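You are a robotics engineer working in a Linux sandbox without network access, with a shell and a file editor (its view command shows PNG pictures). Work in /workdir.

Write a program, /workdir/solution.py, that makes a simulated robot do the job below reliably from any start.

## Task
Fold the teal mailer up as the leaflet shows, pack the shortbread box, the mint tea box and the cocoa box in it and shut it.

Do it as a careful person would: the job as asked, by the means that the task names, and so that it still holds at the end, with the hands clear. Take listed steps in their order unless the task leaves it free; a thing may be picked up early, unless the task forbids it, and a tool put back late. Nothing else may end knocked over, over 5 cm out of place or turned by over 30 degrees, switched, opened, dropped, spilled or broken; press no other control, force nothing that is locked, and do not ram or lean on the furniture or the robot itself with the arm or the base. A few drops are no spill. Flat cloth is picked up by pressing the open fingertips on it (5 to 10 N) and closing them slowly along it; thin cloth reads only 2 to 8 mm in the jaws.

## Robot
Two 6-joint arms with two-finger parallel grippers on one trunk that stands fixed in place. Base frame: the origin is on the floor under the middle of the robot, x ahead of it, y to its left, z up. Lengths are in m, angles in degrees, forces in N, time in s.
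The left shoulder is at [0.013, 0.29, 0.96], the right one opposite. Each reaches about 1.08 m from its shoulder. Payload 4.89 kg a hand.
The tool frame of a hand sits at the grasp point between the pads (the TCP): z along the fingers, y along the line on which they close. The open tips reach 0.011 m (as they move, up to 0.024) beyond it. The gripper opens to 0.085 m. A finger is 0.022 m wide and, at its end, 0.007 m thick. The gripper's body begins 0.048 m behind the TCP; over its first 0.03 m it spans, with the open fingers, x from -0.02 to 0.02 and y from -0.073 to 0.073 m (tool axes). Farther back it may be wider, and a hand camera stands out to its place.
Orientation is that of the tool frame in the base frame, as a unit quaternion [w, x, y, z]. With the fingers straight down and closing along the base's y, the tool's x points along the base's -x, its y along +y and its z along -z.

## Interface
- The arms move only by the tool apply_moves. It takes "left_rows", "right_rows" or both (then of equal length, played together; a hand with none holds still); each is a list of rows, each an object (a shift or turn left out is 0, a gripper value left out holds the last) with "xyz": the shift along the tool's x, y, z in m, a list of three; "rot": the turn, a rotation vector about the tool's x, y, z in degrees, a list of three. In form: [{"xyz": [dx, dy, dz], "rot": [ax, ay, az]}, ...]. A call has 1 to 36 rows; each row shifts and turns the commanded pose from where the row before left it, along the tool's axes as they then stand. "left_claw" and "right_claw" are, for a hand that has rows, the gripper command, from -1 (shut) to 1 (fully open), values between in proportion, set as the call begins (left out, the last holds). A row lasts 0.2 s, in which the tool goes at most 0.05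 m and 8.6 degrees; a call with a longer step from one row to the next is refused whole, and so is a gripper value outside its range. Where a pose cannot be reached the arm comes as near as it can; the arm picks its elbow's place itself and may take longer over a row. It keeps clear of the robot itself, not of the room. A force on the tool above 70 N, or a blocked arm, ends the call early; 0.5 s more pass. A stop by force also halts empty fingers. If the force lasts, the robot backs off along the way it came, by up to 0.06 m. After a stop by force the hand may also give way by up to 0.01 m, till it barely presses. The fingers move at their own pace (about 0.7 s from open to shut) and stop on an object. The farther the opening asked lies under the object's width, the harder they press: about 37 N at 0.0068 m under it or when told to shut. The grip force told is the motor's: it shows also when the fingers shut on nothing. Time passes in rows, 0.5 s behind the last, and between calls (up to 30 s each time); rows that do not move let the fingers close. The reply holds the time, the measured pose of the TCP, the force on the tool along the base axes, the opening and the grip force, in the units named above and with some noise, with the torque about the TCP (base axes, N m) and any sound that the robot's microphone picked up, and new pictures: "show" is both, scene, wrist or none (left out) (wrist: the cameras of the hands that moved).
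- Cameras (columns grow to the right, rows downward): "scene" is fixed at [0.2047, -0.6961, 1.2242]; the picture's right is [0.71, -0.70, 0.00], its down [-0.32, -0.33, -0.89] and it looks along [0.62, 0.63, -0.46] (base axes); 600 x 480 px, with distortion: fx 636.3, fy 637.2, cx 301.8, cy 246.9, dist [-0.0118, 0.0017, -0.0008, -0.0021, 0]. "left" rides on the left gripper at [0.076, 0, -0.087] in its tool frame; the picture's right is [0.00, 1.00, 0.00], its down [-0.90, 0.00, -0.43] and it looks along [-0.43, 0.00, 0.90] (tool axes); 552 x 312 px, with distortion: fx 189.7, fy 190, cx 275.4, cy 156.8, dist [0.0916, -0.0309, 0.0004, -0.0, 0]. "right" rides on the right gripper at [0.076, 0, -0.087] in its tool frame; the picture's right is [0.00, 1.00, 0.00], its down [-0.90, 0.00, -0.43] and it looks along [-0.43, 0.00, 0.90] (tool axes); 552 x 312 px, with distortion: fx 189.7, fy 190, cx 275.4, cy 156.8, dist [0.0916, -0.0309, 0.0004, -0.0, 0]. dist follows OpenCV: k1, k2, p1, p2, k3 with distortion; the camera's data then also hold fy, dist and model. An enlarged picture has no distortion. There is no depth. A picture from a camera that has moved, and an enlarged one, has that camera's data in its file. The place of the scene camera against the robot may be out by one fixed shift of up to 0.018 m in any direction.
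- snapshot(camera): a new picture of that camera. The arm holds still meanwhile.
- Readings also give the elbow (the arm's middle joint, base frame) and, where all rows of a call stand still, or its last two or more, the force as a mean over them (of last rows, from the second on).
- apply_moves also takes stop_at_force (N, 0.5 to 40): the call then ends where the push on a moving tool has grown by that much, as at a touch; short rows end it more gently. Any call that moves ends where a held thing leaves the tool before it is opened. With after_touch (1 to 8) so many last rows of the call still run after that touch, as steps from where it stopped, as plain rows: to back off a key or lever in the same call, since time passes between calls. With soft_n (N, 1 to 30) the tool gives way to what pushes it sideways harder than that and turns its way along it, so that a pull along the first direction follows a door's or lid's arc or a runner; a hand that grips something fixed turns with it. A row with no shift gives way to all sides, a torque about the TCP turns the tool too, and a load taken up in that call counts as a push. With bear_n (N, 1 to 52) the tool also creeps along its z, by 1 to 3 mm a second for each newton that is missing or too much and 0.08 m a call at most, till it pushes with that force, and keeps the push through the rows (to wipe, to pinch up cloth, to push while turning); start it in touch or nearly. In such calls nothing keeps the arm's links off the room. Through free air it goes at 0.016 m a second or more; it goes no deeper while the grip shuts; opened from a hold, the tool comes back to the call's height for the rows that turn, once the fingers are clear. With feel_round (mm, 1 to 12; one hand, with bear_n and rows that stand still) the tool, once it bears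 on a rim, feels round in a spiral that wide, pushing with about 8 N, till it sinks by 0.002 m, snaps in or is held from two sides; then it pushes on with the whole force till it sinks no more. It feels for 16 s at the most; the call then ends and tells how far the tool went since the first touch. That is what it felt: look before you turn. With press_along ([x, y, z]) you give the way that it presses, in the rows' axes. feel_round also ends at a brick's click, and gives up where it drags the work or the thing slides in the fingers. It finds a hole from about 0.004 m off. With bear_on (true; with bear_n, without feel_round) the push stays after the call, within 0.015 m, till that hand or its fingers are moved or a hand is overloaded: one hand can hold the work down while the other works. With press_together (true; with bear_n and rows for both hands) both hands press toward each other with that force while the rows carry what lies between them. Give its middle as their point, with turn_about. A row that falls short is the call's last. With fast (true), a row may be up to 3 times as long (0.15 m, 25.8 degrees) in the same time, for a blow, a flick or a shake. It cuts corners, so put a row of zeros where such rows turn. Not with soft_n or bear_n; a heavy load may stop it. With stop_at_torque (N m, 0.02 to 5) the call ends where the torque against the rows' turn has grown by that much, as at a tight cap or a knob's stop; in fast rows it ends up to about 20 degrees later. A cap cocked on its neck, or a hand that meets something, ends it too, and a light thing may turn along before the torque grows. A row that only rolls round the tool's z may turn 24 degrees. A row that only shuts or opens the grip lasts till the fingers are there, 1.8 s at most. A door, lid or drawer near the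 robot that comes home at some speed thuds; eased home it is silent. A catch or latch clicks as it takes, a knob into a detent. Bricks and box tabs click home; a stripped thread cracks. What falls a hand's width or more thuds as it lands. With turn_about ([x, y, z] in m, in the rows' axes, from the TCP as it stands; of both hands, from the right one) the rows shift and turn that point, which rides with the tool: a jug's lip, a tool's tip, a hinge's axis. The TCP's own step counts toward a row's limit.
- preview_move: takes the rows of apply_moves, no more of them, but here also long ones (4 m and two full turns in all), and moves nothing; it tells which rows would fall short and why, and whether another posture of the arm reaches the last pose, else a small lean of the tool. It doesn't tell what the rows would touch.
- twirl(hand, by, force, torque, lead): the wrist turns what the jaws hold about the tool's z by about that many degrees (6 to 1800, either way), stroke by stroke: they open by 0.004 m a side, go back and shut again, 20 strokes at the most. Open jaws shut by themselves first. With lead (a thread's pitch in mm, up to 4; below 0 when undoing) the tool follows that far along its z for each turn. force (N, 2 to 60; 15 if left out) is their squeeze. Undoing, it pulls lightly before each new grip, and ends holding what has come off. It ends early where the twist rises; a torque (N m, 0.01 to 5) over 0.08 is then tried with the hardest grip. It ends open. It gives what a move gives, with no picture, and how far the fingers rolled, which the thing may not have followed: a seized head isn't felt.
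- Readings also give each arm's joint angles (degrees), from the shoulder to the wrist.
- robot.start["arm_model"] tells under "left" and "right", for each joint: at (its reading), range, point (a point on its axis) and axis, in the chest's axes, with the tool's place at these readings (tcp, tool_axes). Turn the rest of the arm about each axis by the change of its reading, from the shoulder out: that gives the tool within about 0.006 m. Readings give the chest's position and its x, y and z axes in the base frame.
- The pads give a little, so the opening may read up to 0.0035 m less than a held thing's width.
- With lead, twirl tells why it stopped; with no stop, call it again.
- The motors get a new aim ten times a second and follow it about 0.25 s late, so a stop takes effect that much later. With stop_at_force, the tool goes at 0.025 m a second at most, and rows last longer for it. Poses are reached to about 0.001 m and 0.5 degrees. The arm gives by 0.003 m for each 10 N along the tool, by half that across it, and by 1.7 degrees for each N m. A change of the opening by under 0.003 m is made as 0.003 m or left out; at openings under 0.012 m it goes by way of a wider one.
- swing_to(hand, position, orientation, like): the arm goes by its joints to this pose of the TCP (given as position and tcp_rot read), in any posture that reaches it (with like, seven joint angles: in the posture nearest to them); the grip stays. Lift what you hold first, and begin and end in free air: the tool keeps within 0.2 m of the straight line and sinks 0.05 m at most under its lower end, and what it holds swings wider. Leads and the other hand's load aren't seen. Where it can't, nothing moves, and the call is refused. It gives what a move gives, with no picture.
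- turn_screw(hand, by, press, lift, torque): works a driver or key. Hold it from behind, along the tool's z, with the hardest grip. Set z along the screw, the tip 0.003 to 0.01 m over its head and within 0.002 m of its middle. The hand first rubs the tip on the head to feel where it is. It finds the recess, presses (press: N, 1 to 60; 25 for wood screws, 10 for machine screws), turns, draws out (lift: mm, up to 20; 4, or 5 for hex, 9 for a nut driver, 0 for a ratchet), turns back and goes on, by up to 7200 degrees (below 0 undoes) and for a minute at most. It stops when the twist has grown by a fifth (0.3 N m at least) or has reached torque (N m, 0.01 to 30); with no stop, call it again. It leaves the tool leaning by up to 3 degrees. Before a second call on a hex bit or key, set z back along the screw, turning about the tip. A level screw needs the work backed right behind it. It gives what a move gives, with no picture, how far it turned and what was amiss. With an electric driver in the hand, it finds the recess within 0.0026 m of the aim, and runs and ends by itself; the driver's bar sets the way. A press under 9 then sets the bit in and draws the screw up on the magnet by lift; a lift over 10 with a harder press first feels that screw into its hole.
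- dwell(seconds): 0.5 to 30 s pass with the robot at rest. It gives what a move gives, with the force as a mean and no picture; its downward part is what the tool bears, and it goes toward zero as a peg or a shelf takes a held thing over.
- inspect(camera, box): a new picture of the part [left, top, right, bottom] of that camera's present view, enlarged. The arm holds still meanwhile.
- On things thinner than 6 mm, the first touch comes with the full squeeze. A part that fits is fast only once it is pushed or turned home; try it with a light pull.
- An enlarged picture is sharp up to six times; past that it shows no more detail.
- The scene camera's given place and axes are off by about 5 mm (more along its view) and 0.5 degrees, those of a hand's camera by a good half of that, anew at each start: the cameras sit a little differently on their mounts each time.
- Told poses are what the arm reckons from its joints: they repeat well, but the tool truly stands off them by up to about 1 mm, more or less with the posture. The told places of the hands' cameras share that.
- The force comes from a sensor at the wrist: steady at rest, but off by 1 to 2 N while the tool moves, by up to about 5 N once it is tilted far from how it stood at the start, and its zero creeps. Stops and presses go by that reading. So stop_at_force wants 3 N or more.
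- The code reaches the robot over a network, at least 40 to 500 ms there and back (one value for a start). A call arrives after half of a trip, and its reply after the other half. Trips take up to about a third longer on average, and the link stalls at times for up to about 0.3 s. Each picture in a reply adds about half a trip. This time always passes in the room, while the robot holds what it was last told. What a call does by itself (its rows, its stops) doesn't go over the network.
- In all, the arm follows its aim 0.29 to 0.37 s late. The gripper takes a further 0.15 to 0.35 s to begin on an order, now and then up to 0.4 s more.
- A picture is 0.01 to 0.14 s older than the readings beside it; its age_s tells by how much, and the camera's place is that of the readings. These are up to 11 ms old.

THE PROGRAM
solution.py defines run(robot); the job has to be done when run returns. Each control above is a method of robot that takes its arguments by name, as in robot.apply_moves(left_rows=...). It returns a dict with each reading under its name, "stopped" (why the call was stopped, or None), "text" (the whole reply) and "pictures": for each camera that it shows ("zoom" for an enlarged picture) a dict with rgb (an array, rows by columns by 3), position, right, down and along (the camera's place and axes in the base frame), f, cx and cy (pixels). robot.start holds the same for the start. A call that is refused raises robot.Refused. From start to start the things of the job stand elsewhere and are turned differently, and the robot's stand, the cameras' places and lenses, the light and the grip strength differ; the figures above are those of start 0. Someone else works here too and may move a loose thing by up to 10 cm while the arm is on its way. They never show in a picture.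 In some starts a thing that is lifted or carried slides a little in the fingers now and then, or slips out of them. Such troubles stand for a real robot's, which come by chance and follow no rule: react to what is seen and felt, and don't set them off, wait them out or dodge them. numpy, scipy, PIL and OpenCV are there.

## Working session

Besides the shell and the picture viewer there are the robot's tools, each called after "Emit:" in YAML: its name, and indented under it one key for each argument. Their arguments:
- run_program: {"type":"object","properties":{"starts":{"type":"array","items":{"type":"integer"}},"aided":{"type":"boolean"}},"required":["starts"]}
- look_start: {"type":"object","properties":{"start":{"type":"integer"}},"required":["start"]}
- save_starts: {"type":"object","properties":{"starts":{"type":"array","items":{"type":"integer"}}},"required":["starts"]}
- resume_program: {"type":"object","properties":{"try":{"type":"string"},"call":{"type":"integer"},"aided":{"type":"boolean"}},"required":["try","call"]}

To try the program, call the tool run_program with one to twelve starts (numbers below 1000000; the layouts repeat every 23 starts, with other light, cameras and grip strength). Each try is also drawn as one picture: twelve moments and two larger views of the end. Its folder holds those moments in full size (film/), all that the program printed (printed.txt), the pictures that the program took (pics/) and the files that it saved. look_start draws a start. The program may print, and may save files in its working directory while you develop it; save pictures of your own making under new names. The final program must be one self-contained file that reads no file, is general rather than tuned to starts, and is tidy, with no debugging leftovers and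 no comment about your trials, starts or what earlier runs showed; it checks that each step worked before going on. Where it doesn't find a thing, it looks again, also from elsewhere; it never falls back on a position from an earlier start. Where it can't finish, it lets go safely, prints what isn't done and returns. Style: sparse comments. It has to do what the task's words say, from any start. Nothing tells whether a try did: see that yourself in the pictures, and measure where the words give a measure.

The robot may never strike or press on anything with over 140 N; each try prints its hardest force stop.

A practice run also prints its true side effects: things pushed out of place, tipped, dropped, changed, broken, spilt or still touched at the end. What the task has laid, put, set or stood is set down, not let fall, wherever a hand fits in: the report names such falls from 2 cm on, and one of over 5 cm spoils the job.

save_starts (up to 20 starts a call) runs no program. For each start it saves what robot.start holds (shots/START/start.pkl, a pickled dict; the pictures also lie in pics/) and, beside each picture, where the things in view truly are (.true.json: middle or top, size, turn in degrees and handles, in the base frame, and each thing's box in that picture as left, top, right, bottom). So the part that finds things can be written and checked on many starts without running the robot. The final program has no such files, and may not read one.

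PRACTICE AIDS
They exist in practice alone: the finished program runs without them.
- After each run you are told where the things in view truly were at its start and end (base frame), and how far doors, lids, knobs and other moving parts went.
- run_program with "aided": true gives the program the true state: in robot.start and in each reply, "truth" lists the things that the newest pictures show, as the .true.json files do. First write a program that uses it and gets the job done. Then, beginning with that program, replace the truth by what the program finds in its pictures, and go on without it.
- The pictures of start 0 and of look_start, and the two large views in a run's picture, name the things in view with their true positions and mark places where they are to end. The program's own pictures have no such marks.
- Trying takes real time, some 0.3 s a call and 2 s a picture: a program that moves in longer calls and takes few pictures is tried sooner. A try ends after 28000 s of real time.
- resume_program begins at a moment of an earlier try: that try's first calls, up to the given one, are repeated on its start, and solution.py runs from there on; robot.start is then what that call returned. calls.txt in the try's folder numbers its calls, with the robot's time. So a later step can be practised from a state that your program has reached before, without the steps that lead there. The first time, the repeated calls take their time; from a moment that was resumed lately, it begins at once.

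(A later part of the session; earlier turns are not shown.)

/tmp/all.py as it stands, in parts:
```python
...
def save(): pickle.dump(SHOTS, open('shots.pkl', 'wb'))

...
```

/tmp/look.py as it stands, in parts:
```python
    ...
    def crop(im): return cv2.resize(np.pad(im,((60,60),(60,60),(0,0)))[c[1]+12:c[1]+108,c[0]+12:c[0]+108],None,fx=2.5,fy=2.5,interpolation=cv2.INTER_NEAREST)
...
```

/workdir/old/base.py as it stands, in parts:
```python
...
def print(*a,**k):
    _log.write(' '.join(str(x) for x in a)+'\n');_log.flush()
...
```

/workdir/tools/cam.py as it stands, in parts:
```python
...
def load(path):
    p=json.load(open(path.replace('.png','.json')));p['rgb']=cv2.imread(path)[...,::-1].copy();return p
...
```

View /workdir/v/ends.png

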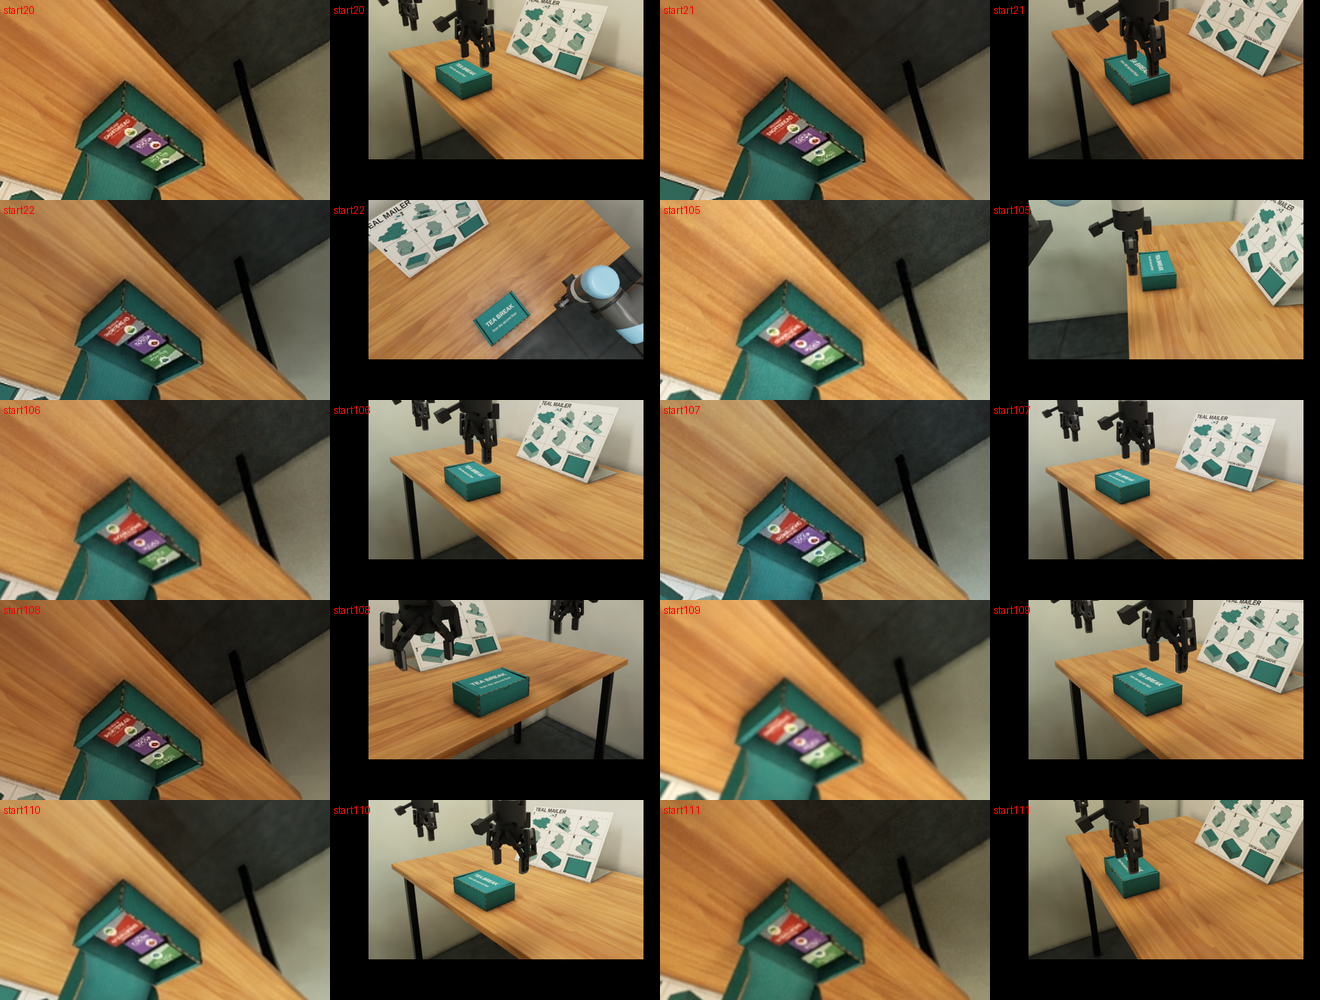

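```bash
cd /workdir && python3 - <<'E'
import glob,os,json
from PIL import Image,ImageDraw
W,H=220,124
rows=[('20',9,19),('110',9,19),('107',9,16),('105',9,13),('105',65,70)]
M=Image.new('RGB',(W*6,H*9)); r=0
for s,a,b in rows:
    p=sorted(glob.glob(f'runs/075_start{s}/pics/*.png'))[a:b]
    for k,f in enumerate(p):
        i=Image.open(f).convert('RGB').crop((76,40,476,266)).resize((W,H),Image.LANCZOS); ImageDraw.Draw(i).text((3,3),s+' '+os.path.basename(f)[:-4],fill=(255,255,0))
        M.paste(i,(W*(k%6),H*(r+k//6)))
        j=json.load(open(f[:-4]+'.json')); print(s,os.path.basename(f),[round(x*1000) for x in j['position']])
    r+=(len(p)+5)//6
M.crop((0,0,W*6,H*r)).save('v/m.png')
E
sed -n 10,48p runs/075_start20/calls.txt | tr '\n' ';'; echo; sed -n 10,48p runs/075_start110/calls.txt | tr '\n' ';'
```

```text
20 013_right.png [813, -442, 944]
20 019_right.png [811, -441, 859]
20 027_left.png [811, 241, 946]
20 032_left.png [810, 241, 861]
20 040_right.png [853, -376, 940]
20 045_right.png [853, -378, 855]
20 050_right.png [853, -378, 940]
20 053_right.png [864, -395, 991]
20 055_right.png [890, -418, 940]
20 060_right.png [888, -418, 855]
110 014_right.png [816, -276, 944]
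110 019_right.png [815, -275, 858]
110 027_left.png [945, 378, 901]
110 032_left.png [954, 346, 824]
110 041_right.png [890, -310, 913]
110 046_right.png [907, -311, 830]
110 051_right.png [890, -309, 913]
110 053_right.png [941, -355, 939]
110 059_right.png [942, -356, 854]
110 077_right.png [435, -251, 1039]
107 014_left.png [911, 238, 946]
107 021_left.png [912, 239, 945]
107 024_left.png [862, 173, 920]
107 029_left.png [878, 173, 837]
107 037_right.png [855, -334, 944]
107 042_right.png [854, -333, 859]
107 058_right.png [433, -251, 1039]
105 014_right.png [592, -299, 944]
105 019_right.png [590, -300, 859]
105 027_right.png [900, -422, 938]
105 032_right.png [903, -424, 854]
105 409_right.png [590, -41, 973]
105 412_left.png [853, 450, 943]
105 414_left.png [863, 428, 944]
105 419_left.png [864, 429, 859]
105 421_left.png [607, -19, 946]
10 14.7 s apply_moves;11 14.9 s snapshot;12 17.0 s apply_moves;13 19.6 s apply_moves;14 22.4 s apply_moves;15 22.6 s snapshot;16 25.6 s apply_moves;17 28.3 s apply_moves;18 30.2 s apply_moves;19 31.4 s apply_moves;20 33.9 s apply_moves;21 34.1 s snapshot;22 36.3 s apply_moves;23 39.0 s apply_moves;24 41.5 s apply_moves;25 41.7 s snapshot;26 45.2 s apply_moves;27 47.8 s apply_moves;28 49.9 s apply_moves;29 51.1 s apply_moves;30 55.3 s apply_moves;31 55.7 s snapshot;32 57.1 s apply_moves;33 59.7 s apply_moves;34 61.6 s apply_moves;35 61.8 s snapshot;36 64.0 s apply_moves;37 65.2 s apply_moves;38 67.2 s apply_moves;39 67.4 s snapshot;40 69.3 s apply_moves;41 69.5 s snapshot;42 71.3 s apply_moves;43 71.6 s snapshot;44 73.7 s apply_moves;45 76.4 s apply_moves;46 79.1 s apply_moves;47 79.3 s snapshot;48 82.0 s apply_moves;
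10 18.4 s apply_moves;11 18.8 s snapshot;12 20.9 s apply_moves;13 23.6 s apply_moves;14 25.5 s apply_moves;15 25.8 s snapshot;16 28.6 s apply_moves;17 31.3 s apply_moves;18 33.3 s apply_moves;19 34.6 s apply_moves;20 37.4 s apply_moves;21 37.7 s snapshot;22 39.8 s apply_moves;23 42.5 s apply_moves;24 44.6 s apply_moves;25 44.9 s snapshot;26 48.4 s apply_moves;27 51.3 s apply_moves;28 53.2 s apply_moves;29 54.5 s apply_moves;30 57.9 s apply_moves;31 58.2 s snapshot;32 59.7 s apply_moves;33 62.4 s apply_moves;34 64.2 s apply_moves;35 64.5 s snapshot;36 66.6 s apply_moves;37 67.9 s apply_moves;38 69.4 s apply_moves;39 69.8 s snapshot;40 73.7 s apply_moves;41 74.0 s snapshot;42 75.6 s apply_moves;43 78.3 s apply_moves;44 81.0 s apply_moves;45 81.3 s snapshot;46 86.7 s apply_moves;47 89.4 s apply_moves;48 91.5 s apply_moves;
```

View /workdir/v/m.png

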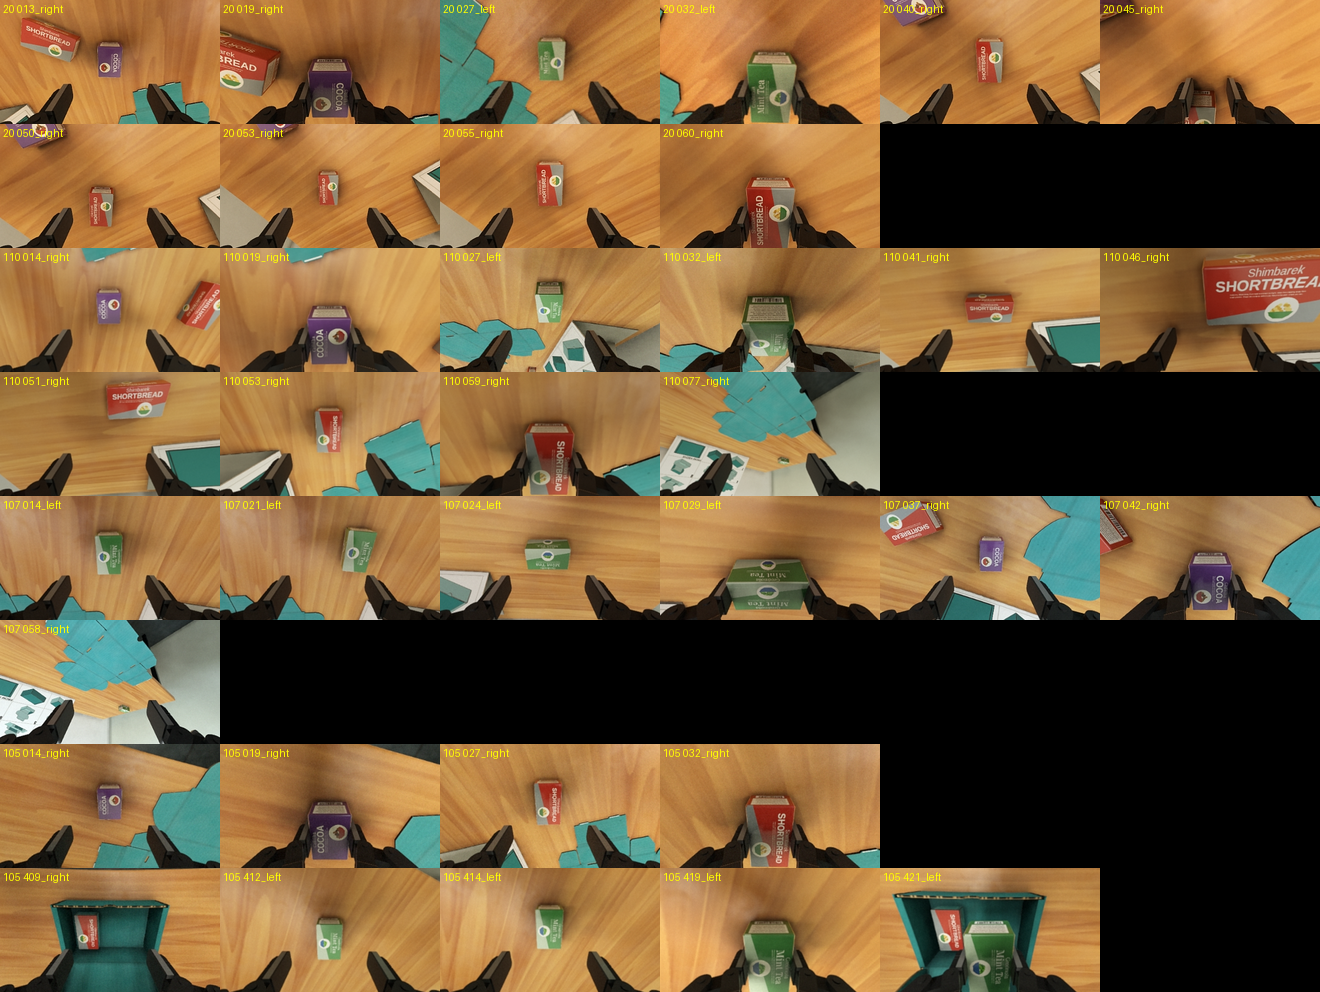

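Emit:
run_program:
  starts: [4991,7016,12030,23003,46004,69005,92006,115007,230008,460009,690010,920012]

```text
start 4991: the program ran to its end; ended at 905 s after 401 calls; force stops 0; side effects: none; picture: runs/076_start4991/film.png
truly, at the start (base frame, m): teal mailer middle [0.752, -0.071, 0.741], turned -58.0 degrees; shortbread box middle [0.738, -0.438, 0.755], turned -154.0 degrees; teal mailer inside top [0.755, -0.069, 0.743], turned -58.0 degrees; mint tea box middle [0.925, 0.242, 0.758], turned 56.0 degrees; cocoa box middle [0.814, -0.339, 0.757], turned -134.0 degrees; teal mailer left inner wall middle [0.652, 0.088, 0.741], turned to 0.0 degrees (shut 90.0, open 0.0); teal mailer left wall top middle [0.669, 0.061, 0.741], turned to 0.0 degrees (shut 90.0, open 0.0); teal mailer left front ear middle [0.616, -0.019, 0.741], turned to -0.0 degrees (shut 90.0, open 0.0); teal mailer left outer wall middle [0.686, 0.033, 0.741], turned to -0.0 degrees (shut 90.0, open 0.0); teal mailer right front ear middle [0.739, -0.216, 0.741], turned to -0.0 degrees (shut 90.0, open 0.0); teal mailer left back ear middle [0.764, 0.073, 0.741], turned to 0.0 degrees (shut 90.0, open 0.0); teal mailer front wall middle [0.677, -0.118, 0.741], turned to 0.0 degrees (shut 90.0, open 0.0); teal mailer right inner wall middle [0.851, -0.231, 0.741], turned to 0.0 degrees (shut 90.0, open 0.0); teal mailer right wall top middle [0.834, -0.204, 0.741], turned to 0.0 degrees (shut 90.0, open 0.0); teal mailer right outer wall middle [0.817, -0.176, 0.741], turned to -0.0 degrees (shut 90.0, open 0.0); teal mailer left lid wing middle [0.846, 0.11, 0.741], turned to 0.0 degrees (shut 90.0, open 0.0)
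truly, at the end (base frame, m): teal mailer middle [0.684, -0.038, 0.741], turned -90.0 degrees; teal mailer right wall top middle [0.684, -0.128, 0.8], turned to 94.1 degrees (shut 90.0, open 0.0); teal mailer left wall top middle [0.684, 0.053, 0.8], turned to 93.9 degrees (shut 90.0, open 0.0); teal mailer right outer wall middle [0.684, -0.131, 0.771], turned to 89.6 degrees (shut 90.0, open 0.0); teal mailer left outer wall middle [0.684, 0.056, 0.771], turned to 89.6 degrees (shut 90.0, open 0.0); teal mailer right lid wing middle [0.683, -0.118, 0.777], turned to 95.4 degrees (shut 90.0, open 0.0); teal mailer left inner wall middle [0.684, 0.049, 0.771], turned to 85.4 degrees (shut 90.0, open 0.0); teal mailer lid middle [0.684, -0.038, 0.799], turned to 90.4 degrees (shut 90.0, open 0.0); teal mailer tuck flap middle [0.627, -0.038, 0.771], turned to 89.2 degrees (shut 90.0, open 0.0); teal mailer front wall middle [0.624, -0.038, 0.771], turned to 89.3 degrees (shut 90.0, open 0.0); teal mailer back wall middle [0.742, -0.038, 0.771], turned to 91.1 degrees (shut 90.0, open 0.0)
truly, parts that move: teal mailer left inner wall turns from 90 (shut) to 0 (open) degrees: 0 at the start, 0 to 99.3 on the way, 85.4 at the end; teal mailer left wall top turns from 90 (shut) to 0 (open) degrees: 0 at the start, 0 to 114.7 on the way, 93.9 at the end; teal mailer left front ear turns from 90 (shut) to 0 (open) degrees: -0 at the start, -74.3 to 166.5 on the way, 89.5 at the end; teal mailer left outer wall turns from 90 (shut) to 0 (open) degrees: -0 at the start, -0 to 90.5 on the way, 89.6 at the end; teal mailer right front ear turns from 90 (shut) to 0 (open) degrees: -0 at the start, -71.9 to 164.6 on the way, 89.5 at the end; teal mailer left back ear turns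 from 90 (shut) to 0 (open) degrees: 0 at the start, -62.9 to 168.5 on the way, 89.5 at the end; teal mailer front wall turns from 90 (shut) to 0 (open) degrees: 0 at the start, -0.9 to 159.8 on the way, 89.3 at the end; teal mailer right inner wall turns from 90 (shut) to 0 (open) degrees: 0 at the start, 0 to 109 on the way, 85.9 at the end
The mailer is folded, packed and shut.

start 7016: the program ran to its end; ended at 915 s after 373 calls; force stops 0; side effects: none; picture: runs/076_start7016/film.png
truly, at the start (base frame, m): teal mailer middle [0.755, -0.148, 0.741], turned -29.0 degrees; shortbread box middle [0.874, -0.361, 0.755], turned 68.0 degrees; teal mailer inside top [0.757, -0.144, 0.743], turned -29.0 degrees; mint tea box middle [0.69, 0.2, 0.758], turned 140.0 degrees; cocoa box middle [1.007, -0.381, 0.757], turned 23.0 degrees; teal mailer left back ear middle [0.697, -0.015, 0.741], turned to 0.0 degrees (shut 90.0, open 0.0); teal mailer left inner wall middle [0.591, -0.055, 0.741], turned to 0.0 degrees (shut 90.0, open 0.0); teal mailer left lid wing middle [0.752, 0.057, 0.741], turned to 0.0 degrees (shut 90.0, open 0.0); teal mailer left wall top middle [0.62, -0.071, 0.741], turned to 0.0 degrees (shut 90.0, open 0.0); teal mailer left outer wall middle [0.648, -0.087, 0.741], turned to -0.0 degrees (shut 90.0, open 0.0); teal mailer left front ear middle [0.611, -0.167, 0.741], turned to -0.0 degrees (shut 90.0, open 0.0); teal mailer back wall middle [0.799, -0.071, 0.741], turned to -0.0 degrees (shut 90.0, open 0.0); teal mailer lid middle [0.842, 0.005, 0.741], turned to -0.0 degrees (shut 90.0, open 0.0); teal mailer tuck flap middle [0.883, 0.077, 0.741], turned to -0.0 degrees (shut 90.0, open 0.0); teal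 mailer front wall middle [0.712, -0.225, 0.741], turned to 0.0 degrees (shut 90.0, open 0.0); teal mailer right front ear middle [0.813, -0.281, 0.741], turned to -0.0 degrees (shut 90.0, open 0.0)
truly, at the end (base frame, m): teal mailer middle [0.685, -0.041, 0.741], turned -90.0 degrees; teal mailer left wall top middle [0.685, 0.05, 0.8], turned to 93.8 degrees (shut 90.0, open 0.0); teal mailer right wall top middle [0.685, -0.131, 0.8], turned to 93.9 degrees (shut 90.0, open 0.0); teal mailer left outer wall middle [0.685, 0.053, 0.771], turned to 89.6 degrees (shut 90.0, open 0.0); teal mailer right outer wall middle [0.685, -0.134, 0.771], turned to 89.6 degrees (shut 90.0, open 0.0); teal mailer left inner wall middle [0.685, 0.046, 0.771], turned to 86.4 degrees (shut 90.0, open 0.0); teal mailer right lid wing middle [0.685, -0.121, 0.778], turned to 93.8 degrees (shut 90.0, open 0.0); teal mailer lid middle [0.685, -0.041, 0.799], turned to 90.1 degrees (shut 90.0, open 0.0); teal mailer tuck flap middle [0.628, -0.041, 0.772], turned to 89.5 degrees (shut 90.0, open 0.0); teal mailer front wall middle [0.625, -0.041, 0.771], turned to 89.2 degrees (shut 90.0, open 0.0); teal mailer back wall middle [0.743, -0.041, 0.771], turned to 91.1 degrees (shut 90.0, open 0.0)
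truly, parts that move: teal mailer left back ear turns from 90 (shut) to 0 (open) degrees: 0 at the start, -69.7 to 167 on the way, 89.5 at the end; teal mailer left inner wall turns from 90 (shut) to 0 (open) degrees: 0 at the start, 0 to 108.7 on the way, 86.4 at the end; teal mailer left lid wing turns from 90 (shut) to 0 (open) degrees: 0 at the start, 0 to 162.2 on the way, 95.4 at the end; teal mailer left wall top turns from 90 (shut) to 0 (open) degrees: 0 at the start, 0 to 114.9 on the way, 93.8 at the end; teal mailer left outer wall turns from 90 (shut) to 0 (open) degrees: -0 at the start, -0 to 90.5 on the way, 89.6 at the end; teal mailer left front ear turns from 90 (shut) to 0 (open) degrees: -0 at the start, -75 to 167.9 on the way, 89.5 at the end; teal mailer back wall turns from 90 (shut) to 0 (open) degrees: -0 at the start, -0.7 to 158.4 on the way, 91.1 at the end; teal mailer lid turns from 90 (shut) to 0 (open) degrees: -0 at the start, -35.1 to 90.1 on the way, 90.1 at the end
The mailer is folded, packed and shut.

start 12030: the program ran to its end; ended at 912 s after 375 calls; force stops 0; side effects: none; picture: runs/076_start12030/film.png
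truly, at the start (base frame, m): teal mailer middle [0.755, -0.148, 0.741], turned -29.0 degrees; shortbread box middle [0.874, -0.361, 0.755], turned 68.0 degrees; teal mailer inside top [0.757, -0.144, 0.743], turned -29.0 degrees; mint tea box middle [0.69, 0.2, 0.758], turned 140.0 degrees; cocoa box middle [1.007, -0.381, 0.757], turned 23.0 degrees; teal mailer left inner wall middle [0.591, -0.055, 0.741], turned to 0.0 degrees (shut 90.0, open 0.0); teal mailer left wall top middle [0.62, -0.071, 0.741], turned to 0.0 degrees (shut 90.0, open 0.0); teal mailer left back ear middle [0.697, -0.015, 0.741], turned to 0.0 degrees (shut 90.0, open 0.0); teal mailer left front ear middle [0.611, -0.167, 0.741], turned to -0.0 degrees (shut 90.0, open 0.0); teal mailer left outer wall middle [0.648, -0.087, 0.741], turned to -0.0 degrees (shut 90.0, open 0.0); teal mailer left lid wing middle [0.752, 0.057, 0.741], turned to 0.0 degrees (shut 90.0, open 0.0); teal mailer front wall middle [0.712, -0.225, 0.741], turned to 0.0 degrees (shut 90.0, open 0.0); teal mailer back wall middle [0.799, -0.071, 0.741], turned to -0.0 degrees (shut 90.0, open 0.0); teal mailer right front ear middle [0.813, -0.281, 0.741], turned to -0.0 degrees (shut 90.0, open 0.0); teal mailer lid middle [0.842, 0.005, 0.741], turned to -0.0 degrees (shut 90.0, open 0.0); teal mailer tuck flap middle [0.883, 0.077, 0.741], turned to -0.0 degrees (shut 90.0, open 0.0)
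truly, at the end (base frame, m): teal mailer middle [0.683, -0.039, 0.741], turned -90.0 degrees; teal mailer left wall top middle [0.682, 0.051, 0.8], turned to 93.5 degrees (shut 90.0, open 0.0); teal mailer right wall top middle [0.683, -0.129, 0.8], turned to 93.7 degrees (shut 90.0, open 0.0); teal mailer left outer wall middle [0.682, 0.054, 0.771], turned to 89.6 degrees (shut 90.0, open 0.0); teal mailer right outer wall middle [0.683, -0.133, 0.771], turned to 89.6 degrees (shut 90.0, open 0.0); teal mailer left inner wall middle [0.682, 0.047, 0.771], turned to 86.2 degrees (shut 90.0, open 0.0); teal mailer right lid wing middle [0.682, -0.119, 0.777], turned to 95.4 degrees (shut 90.0, open 0.0); teal mailer lid middle [0.683, -0.039, 0.799], turned to 90.2 degrees (shut 90.0, open 0.0); teal mailer tuck flap middle [0.626, -0.039, 0.772], turned to 89.4 degrees (shut 90.0, open 0.0); teal mailer front wall middle [0.623, -0.039, 0.771], turned to 89.2 degrees (shut 90.0, open 0.0); teal mailer back wall middle [0.741, -0.039, 0.771], turned to 91.1 degrees (shut 90.0, open 0.0)
truly, parts that move: teal mailer left inner wall turns from 90 (shut) to 0 (open) degrees: 0 at the start, 0 to 110.3 on the way, 86.2 at the end; teal mailer left wall top turns from 90 (shut) to 0 (open) degrees: 0 at the start, 0 to 112.8 on the way, 93.5 at the end; teal mailer left back ear turns from 90 (shut) to 0 (open) degrees: 0 at the start, -66 to 168.3 on the way, 89.5 at the end; teal mailer left front ear turns from 90 (shut) to 0 (open) degrees: -0 at the start, -74.9 to 165.2 on the way, 89.5 at the end; teal mailer left outer wall turns from 90 (shut) to 0 (open) degrees: -0 at the start, -0 to 90.5 on the way, 89.6 at the end; teal mailer left lid wing turns from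 90 (shut) to 0 (open) degrees: 0 at the start, 0 to 162.2 on the way, 95.6 at the end; teal mailer front wall turns from 90 (shut) to 0 (open) degrees: 0 at the start, -1.1 to 160 on the way, 89.2 at the end; teal mailer back wall turns from 90 (shut) to 0 (open) degrees: -0 at the start, -0.7 to 157.3 on the way, 91.1 at the end
The mailer is folded, packed and shut.

start 23003: the program ran to its end; ended at 950 s after 367 calls; force stops 0; side effects: none; picture: runs/076_start23003/film.png
truly, at the start (base frame, m): teal mailer middle [0.763, -0.088, 0.741], turned -95.0 degrees; shortbread box middle [0.899, -0.443, 0.755], turned -106.0 degrees; teal mailer inside top [0.767, -0.088, 0.743], turned -95.0 degrees; mint tea box middle [0.939, 0.235, 0.758], turned 176.0 degrees; cocoa box middle [1.045, -0.369, 0.757], turned 88.0 degrees; teal mailer right inner wall middle [0.748, -0.275, 0.741], turned to 0.0 degrees (shut 90.0, open 0.0); teal mailer right wall top middle [0.75, -0.243, 0.741], turned to 0.0 degrees (shut 90.0, open 0.0); teal mailer right front ear middle [0.667, -0.196, 0.741], turned to -0.0 degrees (shut 90.0, open 0.0); teal mailer right outer wall middle [0.753, -0.21, 0.741], turned to -0.0 degrees (shut 90.0, open 0.0); teal mailer left front ear middle [0.686, 0.035, 0.741], turned to -0.0 degrees (shut 90.0, open 0.0); teal mailer left inner wall middle [0.779, 0.1, 0.741], turned to 0.0 degrees (shut 90.0, open 0.0); teal mailer left wall top middle [0.776, 0.068, 0.741], turned to 0.0 degrees (shut 90.0, open 0.0); teal mailer left outer wall middle [0.773, 0.035, 0.741], turned to -0.0 degrees (shut 90.0, open 0.0); teal mailer right back ear middle [0.841, -0.21, 0.741], turned to 0.0 degrees (shut 90.0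, open 0.0); teal mailer front wall middle [0.675, -0.08, 0.741], turned to 0.0 degrees (shut 90.0, open 0.0); teal mailer left back ear middle [0.86, 0.021, 0.741], turned to 0.0 degrees (shut 90.0, open 0.0)
truly, at the end (base frame, m): teal mailer middle [0.718, -0.04, 0.741], turned -90.0 degrees; teal mailer right wall top middle [0.718, -0.131, 0.8], turned to 94.0 degrees (shut 90.0, open 0.0); teal mailer left wall top middle [0.718, 0.05, 0.8], turned to 94.1 degrees (shut 90.0, open 0.0); teal mailer right outer wall middle [0.718, -0.134, 0.771], turned to 89.6 degrees (shut 90.0, open 0.0); teal mailer left outer wall middle [0.718, 0.053, 0.771], turned to 89.6 degrees (shut 90.0, open 0.0); teal mailer right inner wall middle [0.718, -0.127, 0.771], turned to 85.3 degrees (shut 90.0, open 0.0); teal mailer right lid wing middle [0.718, -0.12, 0.777], turned to 96.5 degrees (shut 90.0, open 0.0); teal mailer left inner wall middle [0.718, 0.046, 0.771], turned to 85.2 degrees (shut 90.0, open 0.0); teal mailer lid middle [0.718, -0.04, 0.798], turned to 90.8 degrees (shut 90.0, open 0.0); teal mailer front wall middle [0.659, -0.041, 0.771], turned to 89.2 degrees (shut 90.0, open 0.0); teal mailer tuck flap middle [0.662, -0.041, 0.77], turned to 88.7 degrees (shut 90.0, open 0.0); teal mailer back wall middle [0.776, -0.04, 0.771], turned to 91.2 degrees (shut 90.0, open 0.0)
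truly, parts that move: teal mailer right inner wall turns from 90 (shut) to 0 (open) degrees: 0 at the start, 0 to 98.7 on the way, 85.3 at the end; teal mailer right wall top turns from 90 (shut) to 0 (open) degrees: 0 at the start, 0 to 114.6 on the way, 94 at the end; teal mailer right front ear turns from 90 (shut) to 0 (open) degrees: -0 at the start, -72.6 to 169.2 on the way, 89.5 at the end; teal mailer right outer wall turns from 90 (shut) to 0 (open) degrees: -0 at the start, -0.1 to 90.5 on the way, 89.6 at the end; teal mailer left front ear turns from 90 (shut) to 0 (open) degrees: -0 at the start, -74 to 167.4 on the way, 89.5 at the end; teal mailer left inner wall turns from 90 (shut) to 0 (open) degrees: 0 at the start, 0 to 100.6 on the way, 85.2 at the end; teal mailer left wall top turns from 90 (shut) to 0 (open) degrees: 0 at the start, 0 to 113.2 on the way, 94.1 at the end; teal mailer left outer wall turns from 90 (shut) to 0 (open) degrees: -0 at the start, -0 to 90.6 on the way, 89.6 at the end
The mailer is folded, packed and shut.

start 46004: the program ran to its end; ended at 939 s after 403 calls; force stops 0; side effects: none; picture: runs/076_start46004/film.png
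truly, at the start (base frame, m): teal mailer middle [0.864, -0.104, 0.741], turned 127.0 degrees; shortbread box middle [0.666, -0.47, 0.755], turned 80.0 degrees; teal mailer inside top [0.861, -0.107, 0.743], turned 127.0 degrees; mint tea box middle [0.907, 0.115, 0.758], turned -88.0 degrees; cocoa box middle [0.867, -0.407, 0.757], turned 103.0 degrees; teal mailer tuck flap middle [0.658, -0.26, 0.741], turned to 0.0 degrees (shut 90.0, open 0.0); teal mailer right inner wall middle [0.751, 0.046, 0.742], turned to 0.0 degrees (shut 90.0, open 0.0); teal mailer left lid wing middle [0.786, -0.294, 0.741], turned to 0.0 degrees (shut 90.0, open 0.0); teal mailer right back ear middle [0.725, -0.064, 0.741], turned to 0.0 degrees (shut 90.0, open 0.0); teal mailer right wall top middle [0.77, 0.02, 0.742], turned to 0.0 degrees (shut 90.0, open 0.0); teal mailer right lid wing middle [0.661, -0.128, 0.742], turned to 0.0 degrees (shut 90.0, open 0.0); teal mailer lid middle [0.724, -0.21, 0.741], turned to -0.0 degrees (shut 90.0, open 0.0); teal mailer right outer wall middle [0.79, -0.006, 0.742], turned to 0.0 degrees (shut 90.0, open 0.0); teal mailer left back ear middle [0.865, -0.25, 0.741], turned to 0.0 degrees (shut 90.0, open 0.0); teal mailer back wall middle [0.794, -0.158, 0.741], turned to -0.0 degrees (shut 90.0, open 0.0); teal mailer right front ear middle [0.864, 0.041, 0.741], turned to -0.0 degrees (shut 90.0, open 0.0)
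truly, at the end (base frame, m): teal mailer middle [0.683, -0.041, 0.741], turned -89.0 degrees; teal mailer right wall top middle [0.684, -0.131, 0.8], turned to 93.6 degrees (shut 90.0, open 0.0); teal mailer left wall top middle [0.682, 0.049, 0.8], turned to 94.5 degrees (shut 90.0, open 0.0); teal mailer right outer wall middle [0.684, -0.135, 0.771], turned to 89.6 degrees (shut 90.0, open 0.0); teal mailer left outer wall middle [0.681, 0.052, 0.771], turned to 89.6 degrees (shut 90.0, open 0.0); teal mailer right lid wing middle [0.683, -0.121, 0.777], turned to 94.9 degrees (shut 90.0, open 0.0); teal mailer right inner wall middle [0.683, -0.128, 0.771], turned to 86.4 degrees (shut 90.0, open 0.0); teal mailer left inner wall middle [0.682, 0.046, 0.771], turned to 85.3 degrees (shut 90.0, open 0.0); teal mailer lid middle [0.683, -0.041, 0.799], turned to 90.6 degrees (shut 90.0, open 0.0); teal mailer front wall middle [0.623, -0.042, 0.771], turned to 89.4 degrees (shut 90.0, open 0.0); teal mailer tuck flap middle [0.626, -0.042, 0.771], turned to 89.0 degrees (shut 90.0, open 0.0)
truly, parts that move: teal mailer tuck flap turns from 90 (shut) to 0 (open) degrees: 0 at the start, -1.2 to 113.2 on the way, 89 at the end; teal mailer right inner wall turns from 90 (shut) to 0 (open) degrees: 0 at the start, -0.3 to 109.5 on the way, 86.4 at the end; teal mailer left lid wing turns from 90 (shut) to 0 (open) degrees: 0 at the start, 0 to 166.7 on the way, 98.1 at the end; teal mailer right back ear turns from 90 (shut) to 0 (open) degrees: 0 at the start, -65.1 to 166.3 on the way, 89.5 at the end; teal mailer right wall top turns from 90 (shut) to 0 (open) degrees: 0 at the start, -1.1 to 113.1 on the way, 93.6 at the end; teal mailer right lid wing turns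 from 90 (shut) to 0 (open) degrees: 0 at the start, 0 to 161.3 on the way, 94.9 at the end; teal mailer lid turns from 90 (shut) to 0 (open) degrees: -0 at the start, -34.4 to 90.6 on the way, 90.6 at the end; teal mailer right outer wall turns from 90 (shut) to 0 (open) degrees: 0 at the start, -0.6 to 90.4 on the way, 89.6 at the end
The mailer is folded, packed and shut.

start 69005: the program ran to its end; ended at 877 s after 371 calls; force stops 0; side effects: none; picture: runs/076_start69005/film.png
truly, at the start (base frame, m): teal mailer middle [0.777, -0.161, 0.741], turned -2.0 degrees; shortbread box middle [0.935, -0.372, 0.755], turned -171.0 degrees; teal mailer inside top [0.777, -0.157, 0.743], turned -2.0 degrees; mint tea box middle [0.88, 0.201, 0.758], turned 144.0 degrees; cocoa box middle [0.797, -0.382, 0.757], turned -167.0 degrees; teal mailer left lid wing middle [0.679, 0.018, 0.741], turned to 0.0 degrees (shut 90.0, open 0.0); teal mailer left front ear middle [0.658, -0.245, 0.741], turned to -0.0 degrees (shut 90.0, open 0.0); teal mailer left back ear middle [0.664, -0.071, 0.741], turned to 0.0 degrees (shut 90.0, open 0.0); teal mailer tuck flap middle [0.785, 0.097, 0.741], turned to -0.0 degrees (shut 90.0, open 0.0); teal mailer left inner wall middle [0.589, -0.156, 0.741], turned to -0.0 degrees (shut 90.0, open 0.0); teal mailer left wall top middle [0.621, -0.157, 0.741], turned to -0.0 degrees (shut 90.0, open 0.0); teal mailer front wall middle [0.774, -0.25, 0.741], turned to 0.0 degrees (shut 90.0, open 0.0); teal mailer left outer wall middle [0.654, -0.158, 0.741], turned to -0.0 degrees (shut 90.0, open 0.0); teal mailer lid middle [0.783, 0.014, 0.741], turned to -0.0 degrees (shut 90.0, open 0.0); teal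 mailer back wall middle [0.78, -0.073, 0.741], turned to -0.0 degrees (shut 90.0, open 0.0)
truly, at the end (base frame, m): teal mailer middle [0.684, -0.042, 0.741], turned -90.0 degrees; teal mailer left wall top middle [0.684, 0.048, 0.8], turned to 93.7 degrees (shut 90.0, open 0.0); teal mailer right wall top middle [0.684, -0.132, 0.8], turned to 93.8 degrees (shut 90.0, open 0.0); teal mailer left outer wall middle [0.684, 0.052, 0.771], turned to 89.6 degrees (shut 90.0, open 0.0); teal mailer right outer wall middle [0.684, -0.135, 0.771], turned to 89.6 degrees (shut 90.0, open 0.0); teal mailer left inner wall middle [0.684, 0.045, 0.771], turned to 86.1 degrees (shut 90.0, open 0.0); teal mailer right lid wing middle [0.684, -0.122, 0.778], turned to 95.2 degrees (shut 90.0, open 0.0); teal mailer lid middle [0.684, -0.042, 0.799], turned to 90.1 degrees (shut 90.0, open 0.0); teal mailer tuck flap middle [0.628, -0.042, 0.772], turned to 89.5 degrees (shut 90.0, open 0.0); teal mailer front wall middle [0.625, -0.042, 0.771], turned to 89.3 degrees (shut 90.0, open 0.0); teal mailer back wall middle [0.742, -0.042, 0.771], turned to 91.1 degrees (shut 90.0, open 0.0)
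truly, parts that move: teal mailer left lid wing turns from 90 (shut) to 0 (open) degrees: 0 at the start, 0 to 163.6 on the way, 96.7 at the end; teal mailer left front ear turns from 90 (shut) to 0 (open) degrees: -0 at the start, -73.7 to 167.5 on the way, 89.5 at the end; teal mailer left back ear turns from 90 (shut) to 0 (open) degrees: 0 at the start, -68.4 to 166.4 on the way, 89.5 at the end; teal mailer tuck flap turns from 90 (shut) to 0 (open) degrees: -0 at the start, -1.2 to 111.8 on the way, 89.5 at the end; teal mailer left inner wall turns from 90 (shut) to 0 (open) degrees: -0 at the start, -0 to 110.9 on the way, 86.1 at the end; teal mailer left wall top turns from 90 (shut) to 0 (open) degrees: -0 at the start, -0 to 114.5 on the way, 93.7 at the end; teal mailer front wall turns from 90 (shut) to 0 (open) degrees: 0 at the start, -0.8 to 159.6 on the way, 89.3 at the end; teal mailer left outer wall turns from 90 (shut) to 0 (open) degrees: -0 at the start, -0 to 90.6 on the way, 89.6 at the end
The mailer is folded, packed and shut.

start 92006: the program ran to its end; ended at 984 s after 368 calls; force stops 0; side effects: none; picture: runs/076_start92006/film.png
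truly, at the start (base frame, m): teal mailer middle [0.728, -0.143, 0.741], turned -71.0 degrees; shortbread box middle [0.92, -0.362, 0.755], turned 163.0 degrees; teal mailer inside top [0.732, -0.142, 0.743], turned -71.0 degrees; mint tea box middle [0.911, 0.204, 0.758], turned -107.0 degrees; cocoa box middle [0.755, -0.406, 0.757], turned -32.0 degrees; teal mailer right front ear middle [0.684, -0.282, 0.741], turned to -0.0 degrees (shut 90.0, open 0.0); teal mailer left inner wall middle [0.666, 0.034, 0.741], turned to 0.0 degrees (shut 90.0, open 0.0); teal mailer left wall top middle [0.677, 0.004, 0.741], turned to 0.0 degrees (shut 90.0, open 0.0); teal mailer front wall middle [0.645, -0.172, 0.741], turned to 0.0 degrees (shut 90.0, open 0.0); teal mailer left outer wall middle [0.688, -0.027, 0.741], turned to -0.0 degrees (shut 90.0, open 0.0); teal mailer right outer wall middle [0.769, -0.26, 0.741], turned to -0.0 degrees (shut 90.0, open 0.0); teal mailer left back ear middle [0.772, -0.005, 0.741], turned to 0.0 degrees (shut 90.0, open 0.0); teal mailer right wall top middle [0.779, -0.291, 0.741], turned to 0.0 degrees (shut 90.0, open 0.0); teal mailer right inner wall middle [0.79, -0.321, 0.741], turned to 0.0 degrees (shut 90.0, open 0.0); teal mailer left front ear middle [0.608, -0.062, 0.741], turned to -0.0 degrees (shut 90.0, open 0.0); teal mailer left lid wing middle [0.861, 0.013, 0.741], turned to 0.0 degrees (shut 90.0, open 0.0)
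truly, at the end (base frame, m): teal mailer middle [0.683, -0.041, 0.741], turned -90.0 degrees; teal mailer right wall top middle [0.683, -0.131, 0.8], turned to 94.1 degrees (shut 90.0, open 0.0); teal mailer left wall top middle [0.683, 0.049, 0.8], turned to 94.2 degrees (shut 90.0, open 0.0); teal mailer right outer wall middle [0.683, -0.134, 0.771], turned to 89.6 degrees (shut 90.0, open 0.0); teal mailer left outer wall middle [0.683, 0.053, 0.771], turned to 89.6 degrees (shut 90.0, open 0.0); teal mailer right inner wall middle [0.683, -0.127, 0.771], turned to 85.9 degrees (shut 90.0, open 0.0); teal mailer left inner wall middle [0.683, 0.046, 0.771], turned to 85.6 degrees (shut 90.0, open 0.0); teal mailer right lid wing middle [0.683, -0.121, 0.777], turned to 95.5 degrees (shut 90.0, open 0.0); teal mailer lid middle [0.683, -0.041, 0.798], turned to 90.9 degrees (shut 90.0, open 0.0); teal mailer front wall middle [0.624, -0.041, 0.771], turned to 89.3 degrees (shut 90.0, open 0.0); teal mailer tuck flap middle [0.627, -0.041, 0.77], turned to 88.7 degrees (shut 90.0, open 0.0); teal mailer back wall middle [0.741, -0.041, 0.771], turned to 91.1 degrees (shut 90.0, open 0.0)
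truly, parts that move: teal mailer right front ear turns from 90 (shut) to 0 (open) degrees: -0 at the start, -74.4 to 168.9 on the way, 89.5 at the end; teal mailer left inner wall turns from 90 (shut) to 0 (open) degrees: 0 at the start, 0 to 109 on the way, 85.6 at the end; teal mailer left wall top turns from 90 (shut) to 0 (open) degrees: 0 at the start, 0 to 113.5 on the way, 94.2 at the end; teal mailer front wall turns from 90 (shut) to 0 (open) degrees: 0 at the start, -0.8 to 160.1 on the way, 89.3 at the end; teal mailer left outer wall turns from 90 (shut) to 0 (open) degrees: -0 at the start, -0 to 90.5 on the way, 89.6 at the end; teal mailer right outer wall turns from 90 (shut) to 0 (open) degrees: -0 at the start, -0 to 90.5 on the way, 89.6 at the end; teal mailer left back ear turns from 90 (shut) to 0 (open) degrees: 0 at the start, -65.1 to 166.3 on the way, 89.5 at the end; teal mailer right wall top turns from 90 (shut) to 0 (open) degrees: 0 at the start, 0 to 115.4 on the way, 94.1 at the end
The mailer is folded, packed and shut.

start 115007: the program ran to its end; ended at 1024 s after 386 calls; force stops 0; side effects: none; picture: runs/076_start115007/film.png
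truly, at the start (base frame, m): teal mailer middle [0.7, -0.032, 0.741], turned -81.0 degrees; shortbread box middle [0.877, -0.239, 0.755], turned 35.0 degrees; teal mailer inside top [0.704, -0.031, 0.743], turned -81.0 degrees; mint tea box middle [0.773, 0.308, 0.758], turned 13.0 degrees; cocoa box middle [0.952, -0.346, 0.757], turned -113.0 degrees; teal mailer right inner wall middle [0.728, -0.218, 0.741], turned to 0.0 degrees (shut 90.0, open 0.0); teal mailer right front ear middle [0.631, -0.16, 0.741], turned to -0.0 degrees (shut 90.0, open 0.0); teal mailer right wall top middle [0.723, -0.186, 0.741], turned to 0.0 degrees (shut 90.0, open 0.0); teal mailer left inner wall middle [0.672, 0.154, 0.741], turned to 0.0 degrees (shut 90.0, open 0.0); teal mailer right outer wall middle [0.718, -0.154, 0.741], turned to -0.0 degrees (shut 90.0, open 0.0); teal mailer left wall top middle [0.677, 0.122, 0.741], turned to 0.0 degrees (shut 90.0, open 0.0); teal mailer left outer wall middle [0.681, 0.09, 0.741], turned to -0.0 degrees (shut 90.0, open 0.0); teal mailer left front ear middle [0.596, 0.07, 0.741], turned to -0.0 degrees (shut 90.0, open 0.0); teal mailer right back ear middle [0.803, -0.134, 0.741], turned to 0.0 degrees (shut 90.0, open 0.0); teal mailer left back ear middle [0.769, 0.096, 0.741], turned to 0.0 degrees (shut 90.0, open 0.0); teal mailer front wall middle [0.613, -0.045, 0.741], turned to 0.0 degrees (shut 90.0, open 0.0)
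truly, at the end (base frame, m): teal mailer middle [0.684, -0.041, 0.741], turned -90.0 degrees; teal mailer left wall top middle [0.684, 0.049, 0.8], turned to 93.7 degrees (shut 90.0, open 0.0); teal mailer right wall top middle [0.684, -0.131, 0.8], turned to 94.0 degrees (shut 90.0, open 0.0); teal mailer left outer wall middle [0.684, 0.052, 0.771], turned to 89.6 degrees (shut 90.0, open 0.0); teal mailer right outer wall middle [0.684, -0.135, 0.771], turned to 89.6 degrees (shut 90.0, open 0.0); teal mailer left inner wall middle [0.684, 0.045, 0.771], turned to 86.0 degrees (shut 90.0, open 0.0); teal mailer right inner wall middle [0.684, -0.128, 0.771], turned to 86.0 degrees (shut 90.0, open 0.0); teal mailer right lid wing middle [0.684, -0.121, 0.777], turned to 96.3 degrees (shut 90.0, open 0.0); teal mailer lid middle [0.684, -0.041, 0.799], turned to 90.4 degrees (shut 90.0, open 0.0); teal mailer front wall middle [0.624, -0.041, 0.771], turned to 89.2 degrees (shut 90.0, open 0.0); teal mailer tuck flap middle [0.627, -0.041, 0.771], turned to 89.2 degrees (shut 90.0, open 0.0)
truly, parts that move: teal mailer right inner wall turns from 90 (shut) to 0 (open) degrees: 0 at the start, 0 to 109 on the way, 86 at the end; teal mailer right front ear turns from 90 (shut) to 0 (open) degrees: -0 at the start, -71.6 to 169.5 on the way, 89.5 at the end; teal mailer right wall top turns from 90 (shut) to 0 (open) degrees: 0 at the start, 0 to 113.4 on the way, 94 at the end; teal mailer left inner wall turns from 90 (shut) to 0 (open) degrees: 0 at the start, 0 to 108.5 on the way, 86 at the end; teal mailer right outer wall turns from 90 (shut) to 0 (open) degrees: -0 at the start, -0 to 90.2 on the way, 89.6 at the end; teal mailer left wall top turns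 from 90 (shut) to 0 (open) degrees: 0 at the start, 0 to 116.8 on the way, 93.7 at the end; teal mailer left outer wall turns from 90 (shut) to 0 (open) degrees: -0 at the start, -0 to 90.6 on the way, 89.6 at the end; teal mailer left front ear turns from 90 (shut) to 0 (open) degrees: -0 at the start, -74.1 to 169 on the way, 89.5 at the end
The mailer is folded, packed and shut.

start 230008: the program ran to its end; ended at 895 s after 376 calls; force stops 0; side effects: none; picture: runs/076_start230008/film.png
truly, at the start (base frame, m): teal mailer middle [0.766, -0.25, 0.741], turned -62.0 degrees; shortbread box middle [0.749, -0.476, 0.755], turned 170.0 degrees; teal mailer inside top [0.769, -0.248, 0.743], turned -62.0 degrees; mint tea box middle [0.839, 0.258, 0.758], turned -38.0 degrees; cocoa box middle [0.983, -0.348, 0.757], turned 75.0 degrees; teal mailer left inner wall middle [0.676, -0.084, 0.741], turned to 0.0 degrees (shut 90.0, open 0.0); teal mailer front wall middle [0.688, -0.291, 0.741], turned to 0.0 degrees (shut 90.0, open 0.0); teal mailer right front ear middle [0.744, -0.393, 0.741], turned to -0.0 degrees (shut 90.0, open 0.0); teal mailer left wall top middle [0.692, -0.112, 0.741], turned to 0.0 degrees (shut 90.0, open 0.0); teal mailer left front ear middle [0.634, -0.189, 0.741], turned to -0.0 degrees (shut 90.0, open 0.0); teal mailer left outer wall middle [0.707, -0.141, 0.741], turned to -0.0 degrees (shut 90.0, open 0.0); teal mailer left back ear middle [0.787, -0.106, 0.741], turned to 0.0 degrees (shut 90.0, open 0.0)
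truly, at the end (base frame, m): teal mailer middle [0.721, -0.04, 0.741], turned -90.0 degrees; teal mailer right wall top middle [0.721, -0.13, 0.8], turned to 93.9 degrees (shut 90.0, open 0.0); teal mailer left wall top middle [0.722, 0.051, 0.8], turned to 92.8 degrees (shut 90.0, open 0.0); teal mailer right outer wall middle [0.721, -0.133, 0.771], turned to 89.6 degrees (shut 90.0, open 0.0); teal mailer left outer wall middle [0.722, 0.054, 0.771], turned to 89.6 degrees (shut 90.0, open 0.0); teal mailer left inner wall middle [0.722, 0.047, 0.771], turned to 86.5 degrees (shut 90.0, open 0.0); teal mailer right lid wing middle [0.721, -0.119, 0.777], turned to 98.0 degrees (shut 90.0, open 0.0); teal mailer lid middle [0.722, -0.04, 0.799], turned to 90.3 degrees (shut 90.0, open 0.0); teal mailer tuck flap middle [0.665, -0.039, 0.771], turned to 89.3 degrees (shut 90.0, open 0.0); teal mailer front wall middle [0.662, -0.039, 0.771], turned to 89.2 degrees (shut 90.0, open 0.0); teal mailer back wall middle [0.78, -0.04, 0.771], turned to 91.2 degrees (shut 90.0, open 0.0)
truly, parts that move: teal mailer left inner wall turns from 90 (shut) to 0 (open) degrees: 0 at the start, 0 to 110.9 on the way, 86.5 at the end; teal mailer front wall turns from 90 (shut) to 0 (open) degrees: 0 at the start, -0.8 to 159.6 on the way, 89.2 at the end; teal mailer right front ear turns from 90 (shut) to 0 (open) degrees: -0 at the start, -73.1 to 171.3 on the way, 89.5 at the end; teal mailer left wall top turns from 90 (shut) to 0 (open) degrees: 0 at the start, 0 to 111.3 on the way, 92.8 at the end; teal mailer left front ear turns from 90 (shut) to 0 (open) degrees: -0 at the start, -73.5 to 167.9 on the way, 89.8 at the end; teal mailer left outer wall turns from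 90 (shut) to 0 (open) degrees: -0 at the start, -0 to 90.5 on the way, 89.6 at the end; teal mailer left back ear turns from 90 (shut) to 0 (open) degrees: 0 at the start, -70.5 to 165.7 on the way, 90.1 at the end; teal mailer right outer wall turns from 90 (shut) to 0 (open) degrees: -0 at the start, -0 to 90.5 on the way, 89.6 at the end
The mailer is folded, packed and shut.

start 460009: the program ran to its end; ended at 916 s after 404 calls; force stops 0; side effects: none; picture: runs/076_start460009/film.png
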